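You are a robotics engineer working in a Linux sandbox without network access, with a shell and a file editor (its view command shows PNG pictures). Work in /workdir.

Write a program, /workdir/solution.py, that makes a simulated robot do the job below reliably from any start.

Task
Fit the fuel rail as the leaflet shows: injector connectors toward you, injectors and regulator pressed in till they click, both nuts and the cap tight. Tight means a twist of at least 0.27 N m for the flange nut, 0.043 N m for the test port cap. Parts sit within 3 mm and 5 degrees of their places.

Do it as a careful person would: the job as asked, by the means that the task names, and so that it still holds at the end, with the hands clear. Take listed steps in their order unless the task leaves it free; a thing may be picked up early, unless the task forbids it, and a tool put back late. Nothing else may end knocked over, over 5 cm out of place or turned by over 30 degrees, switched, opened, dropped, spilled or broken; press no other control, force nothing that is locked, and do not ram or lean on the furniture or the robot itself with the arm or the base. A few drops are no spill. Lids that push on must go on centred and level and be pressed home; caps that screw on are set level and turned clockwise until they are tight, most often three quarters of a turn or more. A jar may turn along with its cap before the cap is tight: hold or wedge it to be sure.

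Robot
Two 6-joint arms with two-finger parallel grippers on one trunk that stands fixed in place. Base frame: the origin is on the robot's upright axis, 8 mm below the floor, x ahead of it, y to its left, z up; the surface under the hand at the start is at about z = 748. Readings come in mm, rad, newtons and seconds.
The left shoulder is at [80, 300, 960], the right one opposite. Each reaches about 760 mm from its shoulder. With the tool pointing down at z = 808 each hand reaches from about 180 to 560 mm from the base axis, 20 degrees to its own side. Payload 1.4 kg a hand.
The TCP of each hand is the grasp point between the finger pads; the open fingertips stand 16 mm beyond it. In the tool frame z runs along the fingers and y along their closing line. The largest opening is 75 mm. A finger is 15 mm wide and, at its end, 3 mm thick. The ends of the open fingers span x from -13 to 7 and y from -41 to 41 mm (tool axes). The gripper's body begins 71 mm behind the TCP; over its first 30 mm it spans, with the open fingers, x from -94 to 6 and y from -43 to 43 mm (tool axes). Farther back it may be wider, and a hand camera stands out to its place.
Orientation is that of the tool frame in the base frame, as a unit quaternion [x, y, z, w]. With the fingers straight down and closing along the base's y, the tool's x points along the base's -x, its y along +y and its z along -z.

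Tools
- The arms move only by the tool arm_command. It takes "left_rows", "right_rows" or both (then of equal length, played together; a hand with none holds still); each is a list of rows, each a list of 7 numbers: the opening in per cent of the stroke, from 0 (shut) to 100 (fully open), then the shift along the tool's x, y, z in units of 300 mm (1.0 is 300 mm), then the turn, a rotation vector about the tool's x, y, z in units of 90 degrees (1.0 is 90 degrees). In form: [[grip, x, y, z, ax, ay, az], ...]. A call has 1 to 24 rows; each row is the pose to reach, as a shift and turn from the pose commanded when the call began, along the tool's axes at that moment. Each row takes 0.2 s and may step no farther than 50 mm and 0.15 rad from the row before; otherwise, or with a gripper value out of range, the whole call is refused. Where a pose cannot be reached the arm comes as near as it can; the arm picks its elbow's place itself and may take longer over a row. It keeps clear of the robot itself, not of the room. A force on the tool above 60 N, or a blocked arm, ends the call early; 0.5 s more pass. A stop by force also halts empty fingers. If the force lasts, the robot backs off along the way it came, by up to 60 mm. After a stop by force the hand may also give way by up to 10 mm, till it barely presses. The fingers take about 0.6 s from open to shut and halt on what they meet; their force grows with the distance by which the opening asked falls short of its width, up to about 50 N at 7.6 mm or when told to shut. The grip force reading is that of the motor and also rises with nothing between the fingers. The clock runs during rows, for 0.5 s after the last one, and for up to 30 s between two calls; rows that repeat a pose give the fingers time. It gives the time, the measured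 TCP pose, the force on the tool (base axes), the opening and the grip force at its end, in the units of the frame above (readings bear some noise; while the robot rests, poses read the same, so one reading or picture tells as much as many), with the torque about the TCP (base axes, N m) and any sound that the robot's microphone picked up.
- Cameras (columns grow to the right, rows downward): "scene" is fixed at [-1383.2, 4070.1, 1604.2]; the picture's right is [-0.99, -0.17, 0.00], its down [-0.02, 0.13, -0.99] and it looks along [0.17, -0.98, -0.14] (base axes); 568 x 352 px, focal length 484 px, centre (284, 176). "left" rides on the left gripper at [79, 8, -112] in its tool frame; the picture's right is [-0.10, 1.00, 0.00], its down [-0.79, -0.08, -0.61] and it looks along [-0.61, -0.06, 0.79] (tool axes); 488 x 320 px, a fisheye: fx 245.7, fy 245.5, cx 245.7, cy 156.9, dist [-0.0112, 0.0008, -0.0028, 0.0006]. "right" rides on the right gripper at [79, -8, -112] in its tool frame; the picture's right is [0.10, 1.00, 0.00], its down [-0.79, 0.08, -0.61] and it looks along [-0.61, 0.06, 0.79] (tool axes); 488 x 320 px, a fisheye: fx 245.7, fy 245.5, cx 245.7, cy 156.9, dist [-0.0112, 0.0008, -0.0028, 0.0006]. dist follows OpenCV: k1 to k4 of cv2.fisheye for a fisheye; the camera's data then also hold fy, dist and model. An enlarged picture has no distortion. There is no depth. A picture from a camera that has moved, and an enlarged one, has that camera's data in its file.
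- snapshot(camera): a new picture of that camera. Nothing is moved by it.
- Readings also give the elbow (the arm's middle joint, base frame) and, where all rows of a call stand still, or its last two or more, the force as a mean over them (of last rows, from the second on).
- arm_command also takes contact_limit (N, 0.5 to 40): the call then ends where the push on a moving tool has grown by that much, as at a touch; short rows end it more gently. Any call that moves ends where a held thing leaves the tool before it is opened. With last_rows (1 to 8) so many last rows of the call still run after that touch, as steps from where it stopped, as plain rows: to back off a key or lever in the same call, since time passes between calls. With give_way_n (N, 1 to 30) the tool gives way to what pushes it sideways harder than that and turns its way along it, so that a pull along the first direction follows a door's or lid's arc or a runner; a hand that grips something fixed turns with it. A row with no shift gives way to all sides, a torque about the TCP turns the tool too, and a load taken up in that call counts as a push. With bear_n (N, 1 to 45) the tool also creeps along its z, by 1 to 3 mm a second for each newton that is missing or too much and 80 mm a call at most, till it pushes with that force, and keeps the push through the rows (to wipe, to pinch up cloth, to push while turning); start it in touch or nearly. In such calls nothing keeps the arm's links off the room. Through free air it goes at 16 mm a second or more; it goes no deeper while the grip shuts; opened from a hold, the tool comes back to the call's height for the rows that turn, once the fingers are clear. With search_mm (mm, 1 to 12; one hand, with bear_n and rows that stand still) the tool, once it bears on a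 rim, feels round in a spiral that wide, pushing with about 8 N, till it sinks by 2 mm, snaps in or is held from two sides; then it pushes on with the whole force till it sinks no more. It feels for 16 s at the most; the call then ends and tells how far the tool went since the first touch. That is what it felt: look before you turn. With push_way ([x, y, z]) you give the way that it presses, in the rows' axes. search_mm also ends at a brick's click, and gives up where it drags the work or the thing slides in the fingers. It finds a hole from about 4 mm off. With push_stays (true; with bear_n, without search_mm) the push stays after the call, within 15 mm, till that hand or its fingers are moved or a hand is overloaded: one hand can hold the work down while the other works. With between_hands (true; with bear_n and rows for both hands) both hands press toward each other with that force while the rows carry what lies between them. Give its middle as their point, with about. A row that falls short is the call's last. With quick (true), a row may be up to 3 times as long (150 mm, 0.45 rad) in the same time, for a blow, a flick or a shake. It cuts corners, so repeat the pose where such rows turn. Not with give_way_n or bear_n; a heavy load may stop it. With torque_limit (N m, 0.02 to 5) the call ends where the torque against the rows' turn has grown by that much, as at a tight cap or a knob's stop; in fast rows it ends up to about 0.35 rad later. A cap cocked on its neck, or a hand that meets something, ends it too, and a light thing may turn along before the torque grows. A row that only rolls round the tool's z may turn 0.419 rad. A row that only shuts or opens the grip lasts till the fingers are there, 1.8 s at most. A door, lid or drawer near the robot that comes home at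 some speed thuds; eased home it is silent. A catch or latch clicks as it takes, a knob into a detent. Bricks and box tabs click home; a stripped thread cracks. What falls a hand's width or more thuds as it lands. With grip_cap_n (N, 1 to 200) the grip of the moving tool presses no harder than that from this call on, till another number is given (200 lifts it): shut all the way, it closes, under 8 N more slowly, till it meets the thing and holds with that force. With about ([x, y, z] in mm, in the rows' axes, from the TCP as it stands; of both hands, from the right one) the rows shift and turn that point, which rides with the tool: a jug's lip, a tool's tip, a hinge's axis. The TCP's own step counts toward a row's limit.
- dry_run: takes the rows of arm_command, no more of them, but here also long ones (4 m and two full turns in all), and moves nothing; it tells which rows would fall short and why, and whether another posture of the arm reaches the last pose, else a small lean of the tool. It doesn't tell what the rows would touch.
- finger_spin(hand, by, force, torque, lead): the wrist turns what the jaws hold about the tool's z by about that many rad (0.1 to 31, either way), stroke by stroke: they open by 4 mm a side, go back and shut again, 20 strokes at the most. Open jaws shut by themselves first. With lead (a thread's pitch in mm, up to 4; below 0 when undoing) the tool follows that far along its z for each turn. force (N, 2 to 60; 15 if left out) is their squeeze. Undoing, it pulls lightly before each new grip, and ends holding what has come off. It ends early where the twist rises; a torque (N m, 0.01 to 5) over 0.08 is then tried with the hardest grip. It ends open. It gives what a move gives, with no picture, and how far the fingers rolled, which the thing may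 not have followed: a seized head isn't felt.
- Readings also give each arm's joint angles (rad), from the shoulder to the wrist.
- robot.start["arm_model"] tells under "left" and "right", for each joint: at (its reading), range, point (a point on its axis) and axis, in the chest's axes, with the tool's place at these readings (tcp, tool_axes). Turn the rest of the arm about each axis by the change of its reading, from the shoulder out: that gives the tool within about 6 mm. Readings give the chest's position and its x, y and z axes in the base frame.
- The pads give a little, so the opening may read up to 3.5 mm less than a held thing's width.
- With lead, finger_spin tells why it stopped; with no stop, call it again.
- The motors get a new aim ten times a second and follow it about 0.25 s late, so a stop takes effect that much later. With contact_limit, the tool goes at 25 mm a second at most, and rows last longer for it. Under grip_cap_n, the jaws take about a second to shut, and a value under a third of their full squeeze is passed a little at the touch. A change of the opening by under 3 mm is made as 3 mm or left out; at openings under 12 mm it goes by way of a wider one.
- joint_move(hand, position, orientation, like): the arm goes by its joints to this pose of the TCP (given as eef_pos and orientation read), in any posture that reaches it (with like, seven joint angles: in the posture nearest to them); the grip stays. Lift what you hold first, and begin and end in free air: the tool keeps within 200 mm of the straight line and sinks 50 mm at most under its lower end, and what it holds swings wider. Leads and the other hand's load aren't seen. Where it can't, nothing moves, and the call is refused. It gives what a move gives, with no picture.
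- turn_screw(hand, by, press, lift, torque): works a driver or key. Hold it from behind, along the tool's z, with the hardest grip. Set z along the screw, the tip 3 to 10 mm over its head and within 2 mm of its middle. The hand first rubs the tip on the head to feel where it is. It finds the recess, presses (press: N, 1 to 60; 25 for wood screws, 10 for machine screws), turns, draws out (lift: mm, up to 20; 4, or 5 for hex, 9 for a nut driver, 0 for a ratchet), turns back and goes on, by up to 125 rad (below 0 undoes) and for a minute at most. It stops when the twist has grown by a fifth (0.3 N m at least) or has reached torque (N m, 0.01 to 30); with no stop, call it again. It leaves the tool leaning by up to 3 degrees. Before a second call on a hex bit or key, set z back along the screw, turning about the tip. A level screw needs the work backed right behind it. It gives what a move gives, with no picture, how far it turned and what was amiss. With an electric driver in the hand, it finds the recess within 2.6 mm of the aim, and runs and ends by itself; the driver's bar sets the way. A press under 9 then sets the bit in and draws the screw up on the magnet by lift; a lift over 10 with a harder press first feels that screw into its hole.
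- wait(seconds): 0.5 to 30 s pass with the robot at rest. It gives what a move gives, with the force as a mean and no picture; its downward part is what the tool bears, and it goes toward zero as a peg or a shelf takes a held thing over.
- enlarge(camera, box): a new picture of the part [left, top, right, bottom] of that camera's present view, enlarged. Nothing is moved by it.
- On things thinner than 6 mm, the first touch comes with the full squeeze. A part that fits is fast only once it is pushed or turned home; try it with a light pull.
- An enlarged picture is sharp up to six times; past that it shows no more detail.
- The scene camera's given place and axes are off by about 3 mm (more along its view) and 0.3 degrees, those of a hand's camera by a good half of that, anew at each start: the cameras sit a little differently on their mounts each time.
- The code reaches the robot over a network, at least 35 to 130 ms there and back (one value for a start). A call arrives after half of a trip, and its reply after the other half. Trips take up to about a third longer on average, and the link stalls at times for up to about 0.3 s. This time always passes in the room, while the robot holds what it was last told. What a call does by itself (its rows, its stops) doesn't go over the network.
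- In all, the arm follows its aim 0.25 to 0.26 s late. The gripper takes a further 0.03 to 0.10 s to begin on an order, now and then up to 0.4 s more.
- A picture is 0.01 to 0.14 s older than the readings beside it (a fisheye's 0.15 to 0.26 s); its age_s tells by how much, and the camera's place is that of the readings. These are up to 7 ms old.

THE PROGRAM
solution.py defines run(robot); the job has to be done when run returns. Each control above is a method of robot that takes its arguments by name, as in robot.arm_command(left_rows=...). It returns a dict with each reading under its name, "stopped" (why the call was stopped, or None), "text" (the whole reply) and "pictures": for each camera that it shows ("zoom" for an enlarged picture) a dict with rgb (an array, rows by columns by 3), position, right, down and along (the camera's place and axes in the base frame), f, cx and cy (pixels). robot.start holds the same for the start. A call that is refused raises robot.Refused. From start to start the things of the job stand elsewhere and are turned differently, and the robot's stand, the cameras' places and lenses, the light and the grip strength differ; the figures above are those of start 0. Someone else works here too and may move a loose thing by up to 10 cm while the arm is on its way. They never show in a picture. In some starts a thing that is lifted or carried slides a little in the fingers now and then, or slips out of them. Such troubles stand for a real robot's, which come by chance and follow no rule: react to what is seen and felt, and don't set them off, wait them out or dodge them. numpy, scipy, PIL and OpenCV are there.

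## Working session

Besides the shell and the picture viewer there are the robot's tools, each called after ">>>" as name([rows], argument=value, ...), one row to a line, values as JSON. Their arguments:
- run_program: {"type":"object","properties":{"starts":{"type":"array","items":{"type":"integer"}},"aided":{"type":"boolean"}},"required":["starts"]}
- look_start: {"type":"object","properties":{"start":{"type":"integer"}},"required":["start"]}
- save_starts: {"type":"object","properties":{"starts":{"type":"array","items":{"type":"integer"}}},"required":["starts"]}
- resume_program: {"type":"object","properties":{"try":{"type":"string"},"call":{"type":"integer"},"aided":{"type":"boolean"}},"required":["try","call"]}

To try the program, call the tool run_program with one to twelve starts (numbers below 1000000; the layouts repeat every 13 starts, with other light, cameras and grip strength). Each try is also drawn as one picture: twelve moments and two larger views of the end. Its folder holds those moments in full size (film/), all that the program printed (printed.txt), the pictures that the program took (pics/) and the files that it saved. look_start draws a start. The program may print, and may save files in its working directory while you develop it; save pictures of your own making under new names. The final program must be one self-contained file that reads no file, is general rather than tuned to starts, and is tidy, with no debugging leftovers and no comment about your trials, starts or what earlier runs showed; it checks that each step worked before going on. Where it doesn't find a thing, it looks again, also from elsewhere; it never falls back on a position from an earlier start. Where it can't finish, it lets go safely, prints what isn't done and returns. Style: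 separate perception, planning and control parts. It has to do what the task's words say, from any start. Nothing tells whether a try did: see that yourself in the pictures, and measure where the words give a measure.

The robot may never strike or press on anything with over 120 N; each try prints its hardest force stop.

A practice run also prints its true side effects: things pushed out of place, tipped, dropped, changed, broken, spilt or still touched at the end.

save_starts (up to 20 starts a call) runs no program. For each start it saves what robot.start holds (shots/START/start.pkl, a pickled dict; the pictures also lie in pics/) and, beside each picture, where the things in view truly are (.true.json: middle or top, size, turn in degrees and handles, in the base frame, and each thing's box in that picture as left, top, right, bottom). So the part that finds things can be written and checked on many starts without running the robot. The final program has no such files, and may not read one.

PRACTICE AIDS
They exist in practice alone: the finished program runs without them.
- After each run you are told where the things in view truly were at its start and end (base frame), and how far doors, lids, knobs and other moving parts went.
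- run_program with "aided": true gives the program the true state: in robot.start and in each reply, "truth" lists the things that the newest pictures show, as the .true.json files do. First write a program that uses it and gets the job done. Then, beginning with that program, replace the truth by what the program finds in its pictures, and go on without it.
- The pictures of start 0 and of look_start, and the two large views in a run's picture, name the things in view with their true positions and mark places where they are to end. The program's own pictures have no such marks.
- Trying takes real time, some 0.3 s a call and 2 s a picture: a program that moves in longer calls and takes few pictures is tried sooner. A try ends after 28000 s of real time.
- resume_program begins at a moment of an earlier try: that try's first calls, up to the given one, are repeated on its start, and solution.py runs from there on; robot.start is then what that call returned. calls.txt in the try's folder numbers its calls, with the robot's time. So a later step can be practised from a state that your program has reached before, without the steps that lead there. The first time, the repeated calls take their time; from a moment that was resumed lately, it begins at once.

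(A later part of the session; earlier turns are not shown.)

```bash
cd /workdir; ls dev; cat dev/build.py; cat dev/x6.py | head -120
```

```text
an1.py
arm1.py
arm2.py
base0.py
build.py
cal1.pkl
cal1.py
cal2.py
cal3.py
cal4.py
cal_0.pkl
cal_1.pkl
cal_10.pkl
cal_11.pkl
cal_2.pkl
cal_3.pkl
cal_4.pkl
cal_5.pkl
cal_6.pkl
cal_7.pkl
cal_8.pkl
cal_9.pkl
cmp.py
collect1.py
collect2.py
conn.py
cs.py
d.sh
dimfit.py
dl.py
ed.py
ent.py
exp1.py
exp2.py
fake.py
feas.py
feas2.py
feas3.py
final_070.py
fit1.py
fit2.pkl
fit2.py
fit3.pkl
fit3.py
fit4.pkl
fit4.py
fitf.py
fitp.py
fitp2.py
fitp3.py
fitq.py
flex0.py
flex1.py
fol.py
found0.pkl
found1.pkl
found10.pkl
found11.pkl
found12.pkl
found2.pkl
found3.pkl
found4.pkl
found5.pkl
found6.pkl
found7.pkl
found8.pkl
found9.pkl
fp.py
gmap.py
hard.py
hard2.py
hard3.py
hs.py
hy.pkl
hy1.py
hy2.py
hy3.py
ins.py
kf.py
kin.py
kin0.py
lag.py
mem.py
models0.py
models1.py
models2.py
mont.py
mounts.py
ms.py
obs0.pkl
ortho.py
par.sh
par2.sh
plot.py
pr.py
prof.py
prof2.py
rd.py
res.py
rg.py
rk.py
rmap.py
sb.sh
se.py
seal.py
seal2.pkl
seal2.py
sg.py
sights.pkl
sim.py
sk.py
sl.py
spin.py
spot.py
st.py
stack.py
sum.sh
survey1.py
sv.py
t.py
th.py
ti.py
tr.py
ts.py
vt.py
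w0.pkl
w1.pkl
w10.pkl
w11.pkl
w12.pkl
w2.pkl
w3.pkl
w4.pkl
w5.pkl
w6.pkl
w7.pkl
w8.pkl
w9.pkl
wide.py
wrap.py
x0.pkl
x1.py
x10.py
x11.py
x12.py
x13.py
x14.py
x2.py
x3.py
x4.py
x5.py
x6.py
x7.py
x8.py
x9.py
xc.py
"""build.py [final] [exp=dev/x.py] [state=RUN:CALL,RUN:CALL...]"""
import sys,glob,re,base64,zlib,pickle
a=dict((x.split('=')+[1])[:2] for x in sys.argv[1:])
parts=[open(f).read().strip('\n') for f in sorted(glob.glob('/workdir/src/[a-z]_*.py'))]
s='\n\n\n'.join(parts)+'\n'
if 'final' in a:
    s=''.join(l for l in s.splitlines(True) if not l.rstrip().endswith('#dev'))
else:
    if '\ndef run(' not in s: s+='def run(robot): pass\n'
    s+=open('/workdir/dev/wrap.py').read()
    if 'exp' in a: s+=''.join(open(f).read() for f in a['exp'].split(','))
    for st in a.get('state','').split(',') if 'state' in a else []:
        r,c=st.split(':'); f=glob.glob(f'/workdir/runs/{r}*/state_{c}.pkl')[0]; b=open(f,'rb').read()
        s+=f'\nSTATES.append(({c},{base64.b64encode(zlib.compress(b))!r}))\n'
compile(s,'solution.py','exec'); open('/workdir/solution.py','w').write(s); print(len(s.splitlines()),'lines')

def experiment(robot, S):
    def mark(label):
        a = min(S.arms.values(), key=lambda a: bool(a.load)); a.grip(a.asked); checkpoint(S, label)
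    if S is None:
        S = Job(robot); S.look_round(); mark('surveyed')
    else: upgrade(S)
    if not S.fitted: S.lay_out(); mark('laid')
    for kind in KINDS:
        if not S.free_seats(kind): continue
        ok = S.fit_all(kind); mark(kind)
        if not ok: break
    S.wind_up(); print('UNDONE', S.undone())
    if S.fitted:
        a = S.view(S.world.manifold.point(LANDMARKS) + 90 * Z, (340, 420)); a.look(S.world.manifold.point(LANDMARKS) + 60 * Z, 30); S.park(a)
KINDS = list(SEATS)
```

```bash
cd /workdir && grep -n "BLOBS\|COLOURS\|SMALL" src/*.py; grep -n "def tint" -A32 src/d_vision.py; grep -n "seek(" src/*.py
```

```text
src/c_things.py:150:COLOURS = {'seal': ('dark', ring_points(9.5, (5, 9), 8)), 'cap': ('dark', ring_points(4.5, (4, 9, 14), 5)),
src/c_things.py:153:BLOBS = {'seal': ('dark', 11.9, 5), 'spacer': ('dark', 11.5, 12), 'nut': ('brass', 9.7, 4), 'cap': ('dark', 7.8, 8),
src/f_search.py:170:    if fit.thing.kind not in COLOURS:
src/f_search.py:172:    colour, points = COLOURS[fit.thing.kind]
src/f_search.py:303:        colour, radius, _ = BLOBS[kind]
src/h_grasping.py:9:THREADED, SMALL, LONG = ('nut', 'cap'), ('seal', 'spacer', 'nut', 'cap'), ('rail', 'driver')
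src/j_survey.py:164:        size, least = SHAPES[kind].size.max() * world.scale, 0.73 if kind in SMALL else 0.46
src/j_survey.py:186:        colour, size = BLOBS[kind][0], np.array(BLOBS[kind][1:]) * world.scale
src/k_handling.py:46:            if wider.match > max(fit.match + margin, 0.7 * (thing.kind in SMALL and guess is thing)):
89:    def tint(self, colour):
90-        """From 0 to 1, how clearly each pixel has the colour."""
91-        r, g, b = np.moveaxis(cv2.GaussianBlur(self.rgb.astype(np.float32), (0, 0), 0.7), -1, 0)
92-        excess = {'green': lambda: (g - np.maximum(r, 0.9 * b)) / (g + 15) - 0.14,
93-                  'red': lambda: (r - 1.5 * np.maximum(g, b)) / (r + 15) - 0.15,
94-                  'dark': lambda: 0.3 * (0.8 - np.maximum(r, g) / np.percentile(r, 70)),
95-                  'brass': lambda: (np.minimum(r, 1.25 * g) - 1.3 * b) / (r + 15),
96-                  'orange': lambda: (r - g - b) / (r + 15) - 0.06,
97-                  'blue': lambda: (b - np.maximum(g, 1.4 * r)) / (b + 15) - 0.14}[colour]()
98-        return np.clip(excess / 0.14, 0, 1)
99-
100-    def depth(self, others=()):
101-        """How far the hand or the nearest of the others is, at every fourth pixel; 0 at the rim of the lens."""
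102-        pixels = np.stack(np.meshgrid(*[np.arange(1.5, size, 4) for size in self.size]), axis=-1)
103-        rays = self.rays(pixels.reshape(-1, 2))
104-        depth = np.min([thing.first_hit(self.eye, rays) for thing in (self.hand, *others)], axis=0)
105-        return (np.minimum(depth, 5000).reshape(pixels.shape[:2]) * self.inside(pixels, 0)).astype(np.float32)
106-
107-    @cached_property
108-    def unhidden(self):
109-        """1 for pixels that show neither the hand nor the rim of the lens, else 0."""
110-        free = cv2.erode((self.depth() > 1000).astype(np.uint8), np.ones((2, 2)))
111-        return cv2.resize(free, tuple(self.size), interpolation=cv2.INTER_NEAREST)
112-
113-    def sample(self, image, pixels):
114-        count = pixels.size // 2
115-        flat = np.zeros((count // 256 + 1, 256, 2), np.float32)
116-        flat.reshape(-1, 2)[:count] = pixels.reshape(-1, 2)
117-        values = cv2.remap(image, flat, None, cv2.INTER_LINEAR, borderMode=cv2.BORDER_REPLICATE)
118-        return values.reshape((-1,) + image.shape[2:])[:count].reshape(pixels.shape[:-1] + image.shape[2:])
119-
120-    def shows(self, pixels):
121-        return self.inside(pixels) & (self.sample(self.unhidden, pixels) > 0)
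src/j_survey.py:204:    def seek(self, kind, near=None):
src/k_handling.py:144:        found = next(filter(None, (self.inspect(part.kind, spot) for spot in spots)), None) or self.seek(part.kind, part.middle)
src/l_job.py:222:                self.world.things += filter(None, [self.seek(kind)])
```

```bash
cd /workdir && sed -n 1,175p src/k_handling.py; sed -n 140,156p src/c_things.py; grep -n "'nut'" src/c_things.py
```

```text
SQUEEZE = {'seal': 200, 'injector': 200, 'spacer': 35, 'rail': 200, 'nut': 35, 'cap': 12, 'regulator': 200,
           'driver': 200}
CLICKING = ('injector', 'regulator')
SEAL_PINCH, MOST_SAG = 1.9, 66.0
FLEX = 0.2    # mm per N by which a blocked hand is read to go on
LEADS, THREAD_LENGTHS = {'nut': 1.25, 'cap': 0.8}, {'nut': 8.8, 'cap': 2.4}
TIGHT = {'nut': 0.27, 'cap': 0.043}
SURELY_TIGHT = {'nut': 1.5 * TIGHT['nut'], 'cap': 2 * TIGHT['cap']}
CRANK_SQUEEZES = {'nut': (8, 200), 'cap': (14, 20)}    # to run down and to tighten


class Load:
    """A part in a hand: its pose in the tool frame, its width there, and whether it cannot swivel."""

    def __init__(self, part, frame, width, firm):
        self.part, self.frame, self.width, self.firm = part, frame, width, firm
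        self.setbacks, self.snapped = 0, False

    @property
    def middle(self):
        return self.part.at(self.frame).middle


class Observer(Station):
    """Measures things in close pictures."""

    @staticmethod
    def outline(thing):
        """Points that frame a thing for an enlarged picture."""
        balls = thing.balls()
        return (balls[:, None, :3] + balls[:, None, 3:] * np.vstack([np.eye(3), -np.eye(3)])).reshape(-1, 3)

    def see(self, thing, pictures, focus, doubt):
        """The pose of a thing, held or not, in close pictures; None if it doesn't show there."""
        guess, others = thing, self.world.solids(thing)
        for arm in self.arms.values():
            if arm.load and arm.load.part is thing:
                guess, others = arm.held, others + [arm.hand]
            elif arm.load:
                others = self.world.solids(thing, arm.load.part) + [arm.hand, arm.held]
        fit = measure(guess, pictures, focus, doubt, others)
        if fit.match < 0.66:
            wider = measure(guess, pictures, focus, 9 * doubt, others, restarts=20)
            dbg('   wider %.2f %.2f' % (fit.match, wider.match))  #dev
            margin = 0.015 if thing.kind == 'driver' else 0.1
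            if wider.match > max(fit.match + margin, 0.7 * (thing.kind in SMALL and guess is thing)):
                fit = wider
        if thing.kind == 'injector' and 0.45 < fit.match < 0.74:
            fit = respun(fit, pictures, others)
        dbg('   see', 'held' if guess is not thing else '', thing.kind, 'm %.2f n %d' % (fit.match, fit.count), carry(fit.thing.frame @ inverse(guess.frame), focus) - focus, difference(fit.thing.frame, guess.frame)[3:] / DEG)  #dev
        for picture in pictures: note('measure', picture=picture, thing=guess, fit=fit.thing, others=others, focus=focus, doubt=doubt, match=fit.match, held=guess is not thing)  #dev
        may_be_overturned = thing.kind == 'rail' and guess is thing and fit.thing.middle[2] < self.world.table + 90
        least = 0.35 if thing.kind == 'seal' and guess is not thing else 0.61 if may_be_overturned else 0.52
        return fit.thing.frame if likeness(fit, pictures, others) > least and fit.count > 20 else None

    def register(self, arm, thing, pictures, focus, doubt, most=np.inf):
        """Corrects where the arm and its pictures are believed to be, from a known thing in them.

        Returns the pose of the thing as it is seen to be turned about the focus.
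        """
        frame = self.see(thing, pictures, focus, doubt)
        shift = None if frame is None else focus - carry(frame @ inverse(thing.frame), focus)
        if shift is None or length(shift) > most:
            raise Setback(f'the {thing.kind} is not where it was')
        arm.model.local = arm.model.local + shift
        for picture in pictures:
            picture.repose(thing.frame @ inverse(frame) @ picture.camera)
        return shifted(frame, shift)

    def anchor(self, arm, part, spot):
        """With the arm registered to a loose part: corrects the places of both by the big things near a spot."""
        def shift_both(shift):
            part.frame, arm.model.local = shifted(part.frame, shift), arm.model.local + shift

        if length(arm.model.local) > 7:
            shift_both(-arm.model.local)
        near = [thing for thing in self.world.solids(part) if thing.size.max() > 200 and thing.distance(spot[None])[0] < 45
                and thing.place[2] + thing.size[2] > part.middle[2] - 1]
        for thing in near:
            frame = self.see(thing, [arm.look(spot[None], 100)], spot, spread(3, 0.3))
            shift = ORIGIN if frame is None else carry(frame @ inverse(thing.frame), spot) - spot
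            if thing is near[0]:
                shift_both(-shift)
            else:
                thing.frame = shifted(thing.frame, shift * [1, 1, 0])
        shift_both(self.world.rested(part).place - part.place)

    def check_load(self, arm, pictures, shift, turn_deg, spin_deg):
        """Finds how the part sits in the hand."""
        part = arm.load.part
        doubt = spread((shift, 0.25, shift), (turn_deg / 3, turn_deg, turn_deg / 3), axes_of(arm.tool))
        doubt += spread(0, (0, 0, spin_deg * (part.kind in ('injector', 'nut'))), axes_of(arm.held.frame))
        if part.kind == 'seal' and len(pictures) == 1:
            doubt = spread((shift, shift, 0.1), 0.5, axes_of(pictures[0].camera))
        frame = self.see(part, pictures, carry(arm.tool, PAD_MIDDLE), doubt)
        if frame is None and arm.width > 5 and part.kind not in LONG:
            fit, merit = pose_part(part.kind, arm.held.middle, pictures, part.scale, self.world.solids(part))
            dbg('   in hand anew %.2f' % merit)  #dev
            frame = fit.thing.frame if merit > 0.6 else None
        if frame is None and part.kind != 'seal':
            raise Setback(f'the {part.kind} is not in the hand as it was taken')
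        if frame is None or part.at(frame).distance(carry(arm.tool, [FRONT_CORNER, BACK_CORNER, PAD_DEEP])).min() > 3.5:
            raise LostGrip(f'the {part.kind} is no longer between the fingers')
        arm.load.frame = inverse(arm.tool) @ frame

    def range_load(self, arm, pictures):
        """Corrects the arm along its own line of sight by where its load shows in pictures from aside."""
        held = arm.held
        doubt = spread((0.4, 0.4, 3), 0.4, swing(Z, unit(held.middle - place_of(arm.camera))))
        fit = measure(held, pictures, held.middle, doubt, self.world.solids(arm.load.part) + [arm.hand], restarts=6)
        dbg('   ranged m %.2f n %d' % (fit.match, fit.count), fit.thing.middle - held.middle)  #dev
        if fit.match > 0.5 and fit.count > 20:
            arm.model.local = arm.model.local + fit.thing.middle - held.middle

    def review(self, arm, part, host, doubt):
        """Measures, against its host, how a part sits that the arm has just let go of."""
        pictures = [arm.look(np.vstack([self.outline(part), part.place + ring_points(18, [-18, 0], 6)]), 5)]
        wide = [arm.look(part.place[None], 85)] if part.kind == 'nut' else []
        self.register(arm, host, pictures + wide, part.place, spread(0.8, 0.25))
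        frame = self.see(part, pictures, part.place, doubt)
        if frame is None:
            raise Setback(f'the {part.kind} is not where it was put')
        part.frame = frame

    def view_part(self, part, earlier=()):
        top = self.outline(part)[:, 2].max() + 2
        return self.view(part.middle * [1, 1, 0] + ring_points(0.2 * part.size.max(), [top], 6), (220, 280, 340), earlier)

    def register_host(self, arm, berth):
        self.register(arm, berth.host, [arm.look(berth.mouth[None], 85)], berth.mouth, spread(2.5, 0.3))

    def follow_host(self, berth):
        """Measures a light host anew, as it may have been pushed aside, and takes its berth along."""
        host = berth.host
        arm = self.view(host.place + ring_points(host.size.max() / 3, [host.size[2] + 2], 6), (280, 340))
        frame = self.see(host, [arm.look(self.outline(host), 30)], berth.mouth, spread((8, 8, 2), (0.2, 0.2, 6)))
        if frame is not None:
            berth.frame = shifted(berth.frame, carry(frame @ inverse(host.frame), berth.mouth) - berth.mouth)
            host.frame = frame

    def find_anew(self, part, *spots):
        """Looks for a part at the spots, then round about; it is struck off if it isn't found."""
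        self.world.things.remove(part)
        found = next(filter(None, (self.inspect(part.kind, spot) for spot in spots)), None) or self.seek(part.kind, part.middle)
        if found:
            part.frame = found.frame
            self.world.things.append(part)

    def relocate(self, part):
        """Makes sure that a part is where it is believed to be, or else finds out where it has got to."""
        try:
            arm = self.view_part(part)
            part.frame = self.register(arm, part, [arm.look(self.outline(part), 20)], part.middle, spread(4, 4))
            self.anchor(arm, part, part.middle)
        except Setback:
            self.find_anew(part, *[part.middle] * (part.kind not in LONG))

    def mouths(self, arm, berth):
        """The points at which the load will meet its host."""
        if arm.load.part.kind == 'rail':
            return self.world.manifold.point([(STUD_X, y, STUD_TOP) for y in STUD_Y])
        return berth.mouth[None]

    def post_viewers(self, arm, berth):
        """The arms whose cameras see the load over its berth; the free one is brought to look from aside."""
        mouths, viewers = self.mouths(arm, berth), []
        for viewer in (arm, self.other(arm)):
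            try:
                if viewer is not arm:
                    points = np.vstack([mouth + ring_points(15, (1, 9), 5) for mouth in mouths])
                    self.view(points, (230, 300, 380, 470), [arm.camera], 0.4 * len(mouths), [viewer])
                self.register(viewer, berth.host, [viewer.look(mouths, 85)], berth.mouth, spread(2.5, 0.3))
                viewers.append(viewer)
            except Setback as setback:
                dbg('  no view', viewer.side, setback)  #dev
def ring_points(radius, heights, count):
    return np.array([(radius * np.cos(k), radius * np.sin(k), z) for z in heights
                     for k in np.arange(count) * 2 * np.pi / count])


INJECTOR_GREEN = np.vstack([ring_points(8.5, (39, 46, 53), 6),
                            [(x, y, z) for x in (-16, -25) for y in (-6, 6) for z in (43, 52)]])
INJECTOR_DARK, INJECTOR_RED = ring_points(8.5, (24, 31), 5), ring_points(6.5, (72.5,), 6)
INJECTOR_CORE = np.array([(0, 0, 42), (0, 0, 52), (-12, 0, 48), (-22, 0, 48)], float)
INJECTOR_SPINE = np.vstack([ring_points(0, range(3, 78, 6), 1), (-25, -3, 48), (-25, 3, 48)])
COLOURS = {'seal': ('dark', ring_points(9.5, (5, 9), 8)), 'cap': ('dark', ring_points(4.5, (4, 9, 14), 5)),
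           'nut': ('brass', ring_points(6, (2, 7), 6)), 'regulator': ('brass', ring_points(12, (22, 31, 40), 6))}
# The colour and the radius with which a part shows from afar, and the height of its middle.
BLOBS = {'seal': ('dark', 11.9, 5), 'spacer': ('dark', 11.5, 12), 'nut': ('brass', 9.7, 4), 'cap': ('dark', 7.8, 8),
         'regulator': ('brass', 19.8, 18), 'driver': ('orange', 14.5, 14)}


29:    'nut': [(STUD_X, y, RAIL_SEAT + TAB_TOP) for y in STUD_Y],
151:           'nut': ('brass', ring_points(6, (2, 7), 6)), 'regulator': ('brass', ring_points(12, (22, 31, 40), 6))}
153:BLOBS = {'seal': ('dark', 11.9, 5), 'spacer': ('dark', 11.5, 12), 'nut': ('brass', 9.7, 4), 'cap': ('dark', 7.8, 8),
248:    'nut': nut_shape(),
```

```bash
cd /workdir && cat dev/wrap.py; cat dev/spot.py; sed -n 1,88p src/d_vision.py; sed -n 122,260p src/d_vision.py
```

```text
# ---- development wrapper ----
import pickle, io, time, traceback, base64, zlib
np.set_printoptions(precision=2, suppress=True, linewidth=170)
U6 = np.array([1, 1, 1, 57.3, 57.3, 57.3])
_print = print
LOG, NOTES, CALLS = [], [], [0]
def dbg(*a):
    with open('dbg.txt', 'a') as f: _print(f'[{CALLS[0]}]', *a, file=f)
def print(*a):
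    dbg(*a); _print(*a)
def _slim(r):
    o = {k: v for k, v in r.items() if k not in ('pictures',)}
    if r.get('pictures'): o['pictures'] = {k: {a: b for a, b in v.items() if a != 'rgb'} for k, v in r['pictures'].items()}
    return o
TRUE_NAMES={'seal':'injector seal','rail':'fuel rail','spacer':'rail spacer','injector':'green injector','nut':'flange nut','regulator':'pressure regulator','cap':'test port cap','driver':'nut driver'}
def truly(robot, kind, near, world=None):
    T = [t for t in robot.truth or [] if t['name'] == TRUE_NAMES[kind]]
    if not T: return None
    t = min(T, key=lambda t: length(np.subtract(t['centre'], near))); off = ORIGIN; yaw = 0
    if world and robot.manifold:
        M = world.manifold; yaw = heading(axis_of(M.frame, 0)) / DEG
        off = np.r_[robot.manifold['centre'][:2], robot.manifold['foot_top_z'][0]] - M.point((32.55, 0, 0))
    return '%s true-believed %s yaw %.0f tilt %s' % (kind, np.subtract(t['centre'], near) - off, t['yaw'] - yaw, t['tilt'])
def desc(part,hops):
    o=[]; f=part.frame
    for h in hops:
        if h.put_grip is None: return "snatch-only"
        a,b=f@h.take_grip,h.berth.frame@h.put_grip; f=h.berth.frame
        ti=lambda T:'%d/%d'%(angle_between(axis_of(T),-Z)/DEG,np.arcsin(abs(T[2,1]))/DEG)
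        o.append(f"{h.side[0].upper()}"+(f"w{h.width/part.scale:.0f}@%d,%d"%tuple(carry(h.take_grip,PAD_TIP)[[0,2]]/part.scale) if part.kind in('injector','regulator') else '')+f"({ti(a)}>{ti(b)})"+('' if h is hops[-1] else 'boss' if h.berth.fee<0 else ('up' if f[2,2]>.9 else 'ly')+'%d,%d'%tuple(f[:2,3])))
    return ' '.join(o)
class Recorder:
    def __init__(s, robot):
        s.robot, s.start, s.Refused, s.truth = robot, robot.start, robot.Refused, robot.start.get('truth')
        s.manifold = None
        LOG.append(dict(call=CALLS[0], name='start', reply=_slim(robot.start)))
    def __getattr__(s, name):
        def call(**kw):
            t = time.time()
            r = getattr(s.robot, name)(**kw)
            CALLS[0] += 1
            if r.get('truth'): s.truth = r['truth']; s.manifold = ([t for t in s.truth if 'manifold' in t['name']] + [s.manifold])[0]
            for v in r.get('pictures', {}).values(): v['call'] = CALLS[0]
            LOG.append(dict(call=CALLS[0], name=name, kw=kw, reply=_slim(r), wall=time.time() - t))
            x = [l for l in r['text'].split('\n') if l and not re.match(r'(t:|left_|right_|chest|left joints|right joints|stops so far)', l)]
            if name not in ('snapshot', 'enlarge') and (x or r.get('stopped')): dbg('TEXT', r.get('stopped'), x)
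            return r
        return call
class _P(pickle.Pickler):
    def persistent_id(s, o):
        if isinstance(o, Recorder) or type(o).__name__ == 'Recorder': return 'robot'
        if isinstance(o, type) and globals().get(o.__name__) is o: return 'c:' + o.__name__
        if isinstance(o, Shape):
            for k, v in SHAPES.items():
                if v is o: return 's:' + k
        if isinstance(o, np.ndarray) and o.dtype == np.uint8 and o.size > 20000: return 'z:%d,%d' % o.shape[:2]
class _U(pickle.Unpickler):
    robot = None
    def persistent_load(s, k):
        if k == 'robot': return s.robot
        if k[0] == 'z': return np.zeros((*map(int, k[2:].split(',')), 3), np.uint8)
        return globals()[k[2:]] if k[0] == 'c' else SHAPES[k[2:]]
def dumps(o):
    b = io.BytesIO(); _P(b).dump(o); return b.getvalue()
def loads(b, robot=None):
    u = _U(io.BytesIO(b)); u.robot = robot; return u.load()
def note(tag, **kw):
    NOTES.append(dumps(dict(tag=tag, call=CALLS[0], **kw)))
def checkpoint(job, label=''):
    open(f'state_{CALLS[0]}.pkl', 'wb').write(dumps(job)); dbg('CHECKPOINT', CALLS[0], label, 'cpu %.0f' % time.process_time())
_pic_init = Picture.__init__
def _pic(s, data, camera, hand):
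    _pic_init(s, data, camera, hand); s.call = data.get('call')
Picture.__init__ = _pic
Picture.__getstate__ = lambda s: {k: ({} if k in ('_smooth', '_fields') else v) for k, v in s.__dict__.items() if k != 'unhidden'}
STATES = []
def upgrade(S):
    S.__class__ = Job; W = S.world
    for k, v in dict(clicked=set(), slips=Counter(), setbacks=Counter(), fitted=[], presses=Counter(), stance=None).items(): S.__dict__.setdefault(k, v)
    W.__dict__.setdefault('mishaps', [])
    for a in S.arms.values(): a.__dict__.setdefault('leaning', False)
    if not W.of_kind('stand'):
        for d in W.of_kind('driver'):
            W.things.remove(d); t = make('stand', d.frame @ pose(axes=rot(2, np.pi / 2)), d.scale); W.things += [t, *load_of(t)]
    for a in S.arms.values(): a.model.__dict__.setdefault('local', ORIGIN)
    W.stake_out()
_run = run
def run(robot):
    t = time.time()
    def misfit(st):
        job = loads(zlib.decompress(base64.b64decode(st[1]))); d = 0
        for k, a in job.arms.items():
            if k + '_eef_pos' in robot.start: q = a.q.copy(); a._read(robot.start); d += np.abs(a.q - q).sum()
            if k in robot.start.get('pictures', {}): d += abs(robot.start['pictures'][k]['cx'] - a.lens['cx']) * ('dist' in robot.start['pictures'][k])
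        return d
    STATE = min(STATES, key=misfit) if STATES else None
    if STATE: CALLS[0] = STATE[0]
    rec = Recorder(robot)
    try:
        if 'experiment' in globals(): experiment(rec, loads(zlib.decompress(base64.b64decode(STATE[1])), rec) if STATE else None)
        else: _run(rec)
    except Exception:
        dbg('\n'.join(l for l in traceback.format_exc().splitlines() if not set(l) <= set(' ~^'))[-900:]); _print('CRASH', traceback.format_exc().splitlines()[-1][:150])
    dbg('wall %.0f cpu %.0f calls wall %.0f' % (time.time() - t, time.process_time(), sum(e.get('wall', 0) for e in LOG)))
    pickle.dump((LOG, NOTES), open('log.pkl', 'wb'))
"""spot.py half kinds [views] : is a struck-off small part among the first spots in survey pictures?"""
exec(open('/workdir/dev/vt.py').read())
def dbg(*a): pass
res={}
for f in sorted(glob.glob('/tmp/views_*.pkl'))[int(sys.argv[1])::2]:
    c,V=pickle.load(open(f,'rb')); R=Run(f[11:-4]+'/'); S=R.state(c); w=S.world
    for a in S.arms.values(): a.model.local=ORIGIN
    P=allpics(R,S,c); rng=np.random.default_rng(c)
    for kind in sys.argv[2].split(','):
        parts=w.of_kind(kind); part=parts[rng.integers(len(parts))]; w.things.remove(part)
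        pics=[P[i] for i in V['seal block' if kind=='seal' else 'parts block']][:int(sys.argv[3])]
        sp=S.spots(kind,pics,part.middle+rot(2,rng.uniform(0,7))@[60,0,0],140)
        d=[length((s-part.middle)[:2]) for s in sp]; r=next((str(k) for k,x in enumerate(d) if x<10),'-')
        res.setdefault(kind,[]).append(r); w.things.append(part)
print({k:''.join(v) for k,v in res.items()},'%.0fs'%time.process_time())


# =============================================================================
# Perception
# =============================================================================

def edge_directions(image):
    """The sharp edges of an image, as the first two harmonics of their direction."""
    dx, dy = (cv2.Sobel(image, cv2.CV_32F, *order) / 8 for order in ((1, 0), (0, 1)))
    tensor = dot(dx, dx) - dot(dy, dy) + 2j * dot(dx, dy)
    slope = np.sqrt(np.abs(tensor)).astype(np.float32)
    crest = np.maximum(slope - cv2.GaussianBlur(slope, (0, 0), 2), 0)
    strength = crest ** 2 / (crest ** 2 + 0.012 ** 2)
    phase = tensor / (np.abs(tensor) + 1e-12)
    return np.dstack([part(phase ** k) * strength for k in (1, 2) for part in (np.real, np.imag)]).astype(np.float32)


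def spread_edges(field, blur):
    field = cv2.GaussianBlur(field, (0, 0), blur) * (0.5 + blur)
    return field / np.maximum(1, length(field) / 1.4)[..., None]


def edge_pattern(run):
    """Weights for edge_directions that pick out edges which run this way."""
    phase = -np.exp(2j * heading(run))
    return np.stack([0.6 * phase.real, 0.6 * phase.imag, 0.4 * (phase ** 2).real, 0.4 * (phase ** 2).imag], axis=-1)


class Picture:
    """One picture with its lens, and the pose at which its camera is believed to be."""

    def __init__(self, data, camera, hand):
        self.rgb = data['rgb']
        self.focal = np.array([data['f'], data.get('fy', data['f'])])
        self.centre = np.array([data['cx'], data['cy']]) - 0.5
        self.bend = np.array(data['dist']) if 'dist' in data else None
        self.size = np.array(self.rgb.shape[1::-1])
        self.camera = camera
        self.hand = hand

    @property
    def eye(self):
        return place_of(self.camera)

    def repose(self, camera):
        """Moves the picture, and the hand in it, to a better known pose."""
        if self.hand:
            self.hand = self.hand.at(camera @ inverse(self.camera) @ self.hand.frame)
        self.camera = camera

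    def _bent(self, angle):
        return angle * np.polyval([*self.bend[::-1], 1], angle ** 2)

    def project(self, points):
        local = (np.asarray(points, float) - self.eye) @ axes_of(self.camera)
        if self.bend is None:
            return self.centre + self.focal * local[..., :2] / np.maximum(local[..., 2:], 1e-3)
        out = np.maximum(length(local[..., :2]), 1e-9)
        angle = np.minimum(np.arctan2(out, local[..., 2]), 1.6)
        return self.centre + self.focal * local[..., :2] * (self._bent(angle) / out)[..., None]

    def rays(self, pixels):
        flat = (np.asarray(pixels, float) - self.centre) / self.focal
        if self.bend is not None:
            bent = np.maximum(length(flat), 1e-9)
            angle = bent
            for _ in range(3):
                angle = angle + bent - self._bent(angle)
            flat = flat * (np.tan(np.minimum(angle, 1.5)) / bent)[..., None]
        local = np.concatenate([flat, np.ones(flat.shape[:-1] + (1,))], axis=-1)
        return unit(local) @ axes_of(self.camera).T

    def inside(self, pixels, border=2):
        within = np.all((pixels >= border) & (pixels <= self.size - 1 - border), axis=-1)
        if self.bend is not None:
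            within &= length((pixels - self.centre) / self.focal) < 1.02
        return within

    @lru_cache(maxsize=12)
    def smooth(self, blur):
        """The picture blurred, on a scale on which steps count alike in light and shade."""
        return np.log(cv2.GaussianBlur(self.rgb.astype(np.float32), (0, 0), blur) + 25)

    @lru_cache(maxsize=5)
    def edge_field(self, blur):
        return spread_edges(edge_directions(self.smooth(0.7)) * self.unhidden[..., None], blur)

    @lru_cache(maxsize=12)

    def sees(self, points, others=(), slack=0.8, hand=True):
        """Which points lie in the picture and are hidden neither by the hand nor by others."""
        seen = self.inside(self.project(points))
        for thing in filter(None, (hand and self.hand, *others)):
            rows = np.flatnonzero(seen)
            offset = points[rows] - self.eye
            seen[rows] = thing.first_hit(self.eye, unit(offset)) > length(offset) - slack
        return seen


class EdgeTrace:
    """The visible edge samples of a thing in one picture, and the picture's edges across them."""

    CONTRAST = 0.035

    def __init__(self, picture, thing, others, pitch):
        """pitch: the wanted distance between samples, in pixels."""
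        points, tangents, probes, valid = thing.shape.edge_points(thing.local(picture.eye))
        points, tangents = thing.point(points), tangents @ axes_of(thing.frame).T
        pixels = picture.project(points)
        along = (picture.project(points + 0.01 * tangents) - pixels) * 100
        run = np.cumsum(np.minimum(length(along) * thing.shape.edges[:, 9] * thing.scale / pitch, 1))
        rows = np.flatnonzero(valid & (np.diff(np.floor(run), prepend=0) > 0) & picture.inside(pixels))
        rows = rows[picture.sees(thing.point(probes[rows]), (thing, *others))]
        self.picture, self.rows = picture, rows
        self.points, self.pixels, self.along = points[rows], pixels[rows], unit(along[rows])
        self.normals = self.along[:, ::-1] * [1, -1]
        pull = np.stack([dot(picture.project(self.points + 0.01 * axis) - self.pixels, self.normals)
                         for axis in (X, Y, Z)], axis=-1) * 100
        self.jacobian = np.hstack([pull, np.cross(self.points - thing.place, pull)])

    def strengths(self, reach, stride=1):
        """Edge strength from 0 to 1 at offsets -reach to reach (in strides) across each sample."""
        if not len(self.rows):
            return np.zeros((0, 2 * reach + 1))
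        across = np.arange(-reach - 1, reach + 2)[:, None, None] * self.normals[:, None, None]
        aside = np.array([-1.5, 0, 1.5])[:, None] * self.along[:, None, None]
        grid = self.pixels[:, None, None] + stride * (across + aside)
        colours = self.picture.sample(self.picture.smooth(0.7 * stride), grid)
        middle = colours.mean(axis=2)
        slope = length(middle[:, 2:] - middle[:, :-2]) / 2
        skew = length(colours[:, 1:-1, 2] - colours[:, 1:-1, 0]) / 3
        slope = slope * slope ** 2 / (slope ** 2 + 2 * skew ** 2 + 1e-9)
        return slope / (slope + self.CONTRAST) * self.picture.inside(grid[:, 1:-1, 1])

    def shift_scores(self, shifts, stride):
        """The summed edge strength under the samples for each of some small shifts of the thing."""
        index = np.rint(shifts @ self.jacobian[:, :3].T / stride).astype(int)
        reach = np.abs(index).max(initial=0)
        return self.strengths(reach, stride)[np.arange(len(self.rows)), index + reach].sum(axis=1)

    def peaks(self, reach, stride=1, keep=4):
        """Offsets in pixels and strengths of the strongest edges across each sample."""
        strength = self.strengths(reach + 1, stride)
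        before, middle, after = strength[:, :-2], strength[:, 1:-1], strength[:, 2:]
        top = np.where((middle >= before) & (middle > after), middle, 0)
        fraction = 0.5 * (after - before) / np.maximum(2 * middle - before - after, 1e-9)
        best = np.argsort(-top, axis=1)[:, :keep]
        offsets = best - reach + np.clip(np.take_along_axis(fraction, best, 1), -0.5, 0.5)
        return offsets * stride, np.take_along_axis(top, best, 1)


class Fit:
    """The outcome of matching a thing's edges to pictures."""

    def __init__(self, thing, information, match, count):
        self.thing, self.information, self.match, self.count = thing, information, match, count


def fit_edges(thing, pictures, doubt, others=(), blurs=(4, 2, 1, 1), expected=None, slack=0.001):
    """Moves a thing until its edges lie on those of the pictures.

    doubt is the covariance of its pose about expected (by default where it starts);
    blurs are the match tolerances in pixels, from coarse to fine;
    slack is by how much each picture's own place may be off.
    """
    expected = thing.frame if expected is None else expected
    stiffness = block_diag(np.linalg.inv(doubt), np.diag(np.repeat(np.broadcast_to(slack, len(pictures)), 3) ** -2.0))
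    shifts = np.zeros((len(pictures), 3))
    for blur in blurs:
        stride = max(1, int(round(blur / 2.5)))
        traces = [EdgeTrace(picture, thing.at(shifted(thing.frame, shift)), others, 3 + blur / 2)
                  for picture, shift in zip(pictures, shifts)]
        jacobian = np.vstack([np.hstack([trace.jacobian, np.kron(slot, trace.jacobian[:, :3])])
                              for trace, slot in zip(traces, np.eye(len(traces)))])
        if len(jacobian) < 8:
            return Fit(thing, np.zeros((6, 6)), 0.0, 0)
        found = [trace.peaks(int(np.ceil(3 * blur / stride)), stride) for trace in traces]
        offsets, strengths = (np.vstack(part) for part in zip(*found))
        strayed, step = np.r_[difference(thing.frame, expected), shifts.ravel()], np.zeros(len(stiffness))
        for sigma in blur * np.array([1.2, 1, 1, 0.8, 0.8, 0.7]):
            misses = offsets - (jacobian @ step)[:, None]
            votes = strengths ** 2 * np.exp(-0.5 * (misses / sigma) ** 2)
            votes /= votes.sum(axis=1, keepdims=True) + 0.08
            weight = votes.sum(axis=1) / (2 * sigma) ** 2
            pull = (votes * offsets).sum(axis=1) / (2 * sigma) ** 2
            information = jacobian.T @ (jacobian * weight[:, None])
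            step = np.linalg.solve(information + stiffness, jacobian.T @ pull - stiffness @ strayed)
        thing, shifts = thing.at(nudged(thing.frame, step[:6])), shifts + step[6:].reshape(-1, 3)
    return Fit(thing, information[:6, :6], float(votes.sum(axis=1).mean()), len(jacobian))


def slide_onto_edges(thing, picture, span, others=(), keep=1):
    """The thing shifted square to the line of sight, by up to span, to where its edges match best."""
    sight = unit(thing.place - picture.eye)
    plane = np.stack([square_to(sight), np.cross(sight, square_to(sight))])
    per_mm = picture.focal[0] / length(thing.place - picture.eye)
    stride = max(1, int(np.ceil(span * per_mm / 24)))
    trace = EdgeTrace(picture, thing, others, 3 + 2 * stride)
    if len(trace.rows) < 8:
        return [thing]
    steps = int(np.ceil(span * per_mm / stride))
    grid = np.stack(np.meshgrid(*[np.arange(-steps, steps + 1)] * 2), axis=-1) * stride / per_mm @ plane
    score = trace.shift_scores(grid.reshape(-1, 3), stride).reshape(grid.shape[:2]).astype(np.float32)
    tops = np.argwhere(score >= cv2.dilate(score, np.ones((3, 3))))
    tops = tops[np.argsort(-score[tuple(tops.T)])[:keep]]
    return [thing.at(shifted(thing.frame, grid[row, column])) for row, column in tops]


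def sweep(thing, pictures, places, blur, tile=110.0, samples=60):
    """How well the thing's edges match the pictures when it is shifted to each of many places.

    blur is the match tolerance in mm.  The score is near 0 for a chance match and at most 1.
    """
    total, weight = np.zeros(len(places)), np.zeros(len(places))
    cells, members = np.unique(np.floor(places[:, :2] / tile), axis=0, return_inverse=True)
    for cell in range(len(cells)):
        rows = np.flatnonzero(members.ravel() == cell)
        sample = thing.at(pose(places[rows].mean(axis=0), axes_of(thing.frame)))
        for picture in pictures:
            if not picture.inside(picture.project(sample.middle), -0.3 * picture.size.min()):
                continue
            points, tangents, probes, valid = thing.shape.edge_points(sample.local(picture.eye))
            chosen = np.flatnonzero(valid)[::max(1, len(points) // (3 * samples))]
            sight = sample.point(probes[chosen]) - picture.eye
            chosen = chosen[sample.first_hit(picture.eye, unit(sight)) > length(sight) - 0.8]
            points, tangents = sample.point(points[chosen]), tangents[chosen] @ axes_of(sample.frame).T
            run = picture.project(points + 0.1 * tangents) - picture.project(points)
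```

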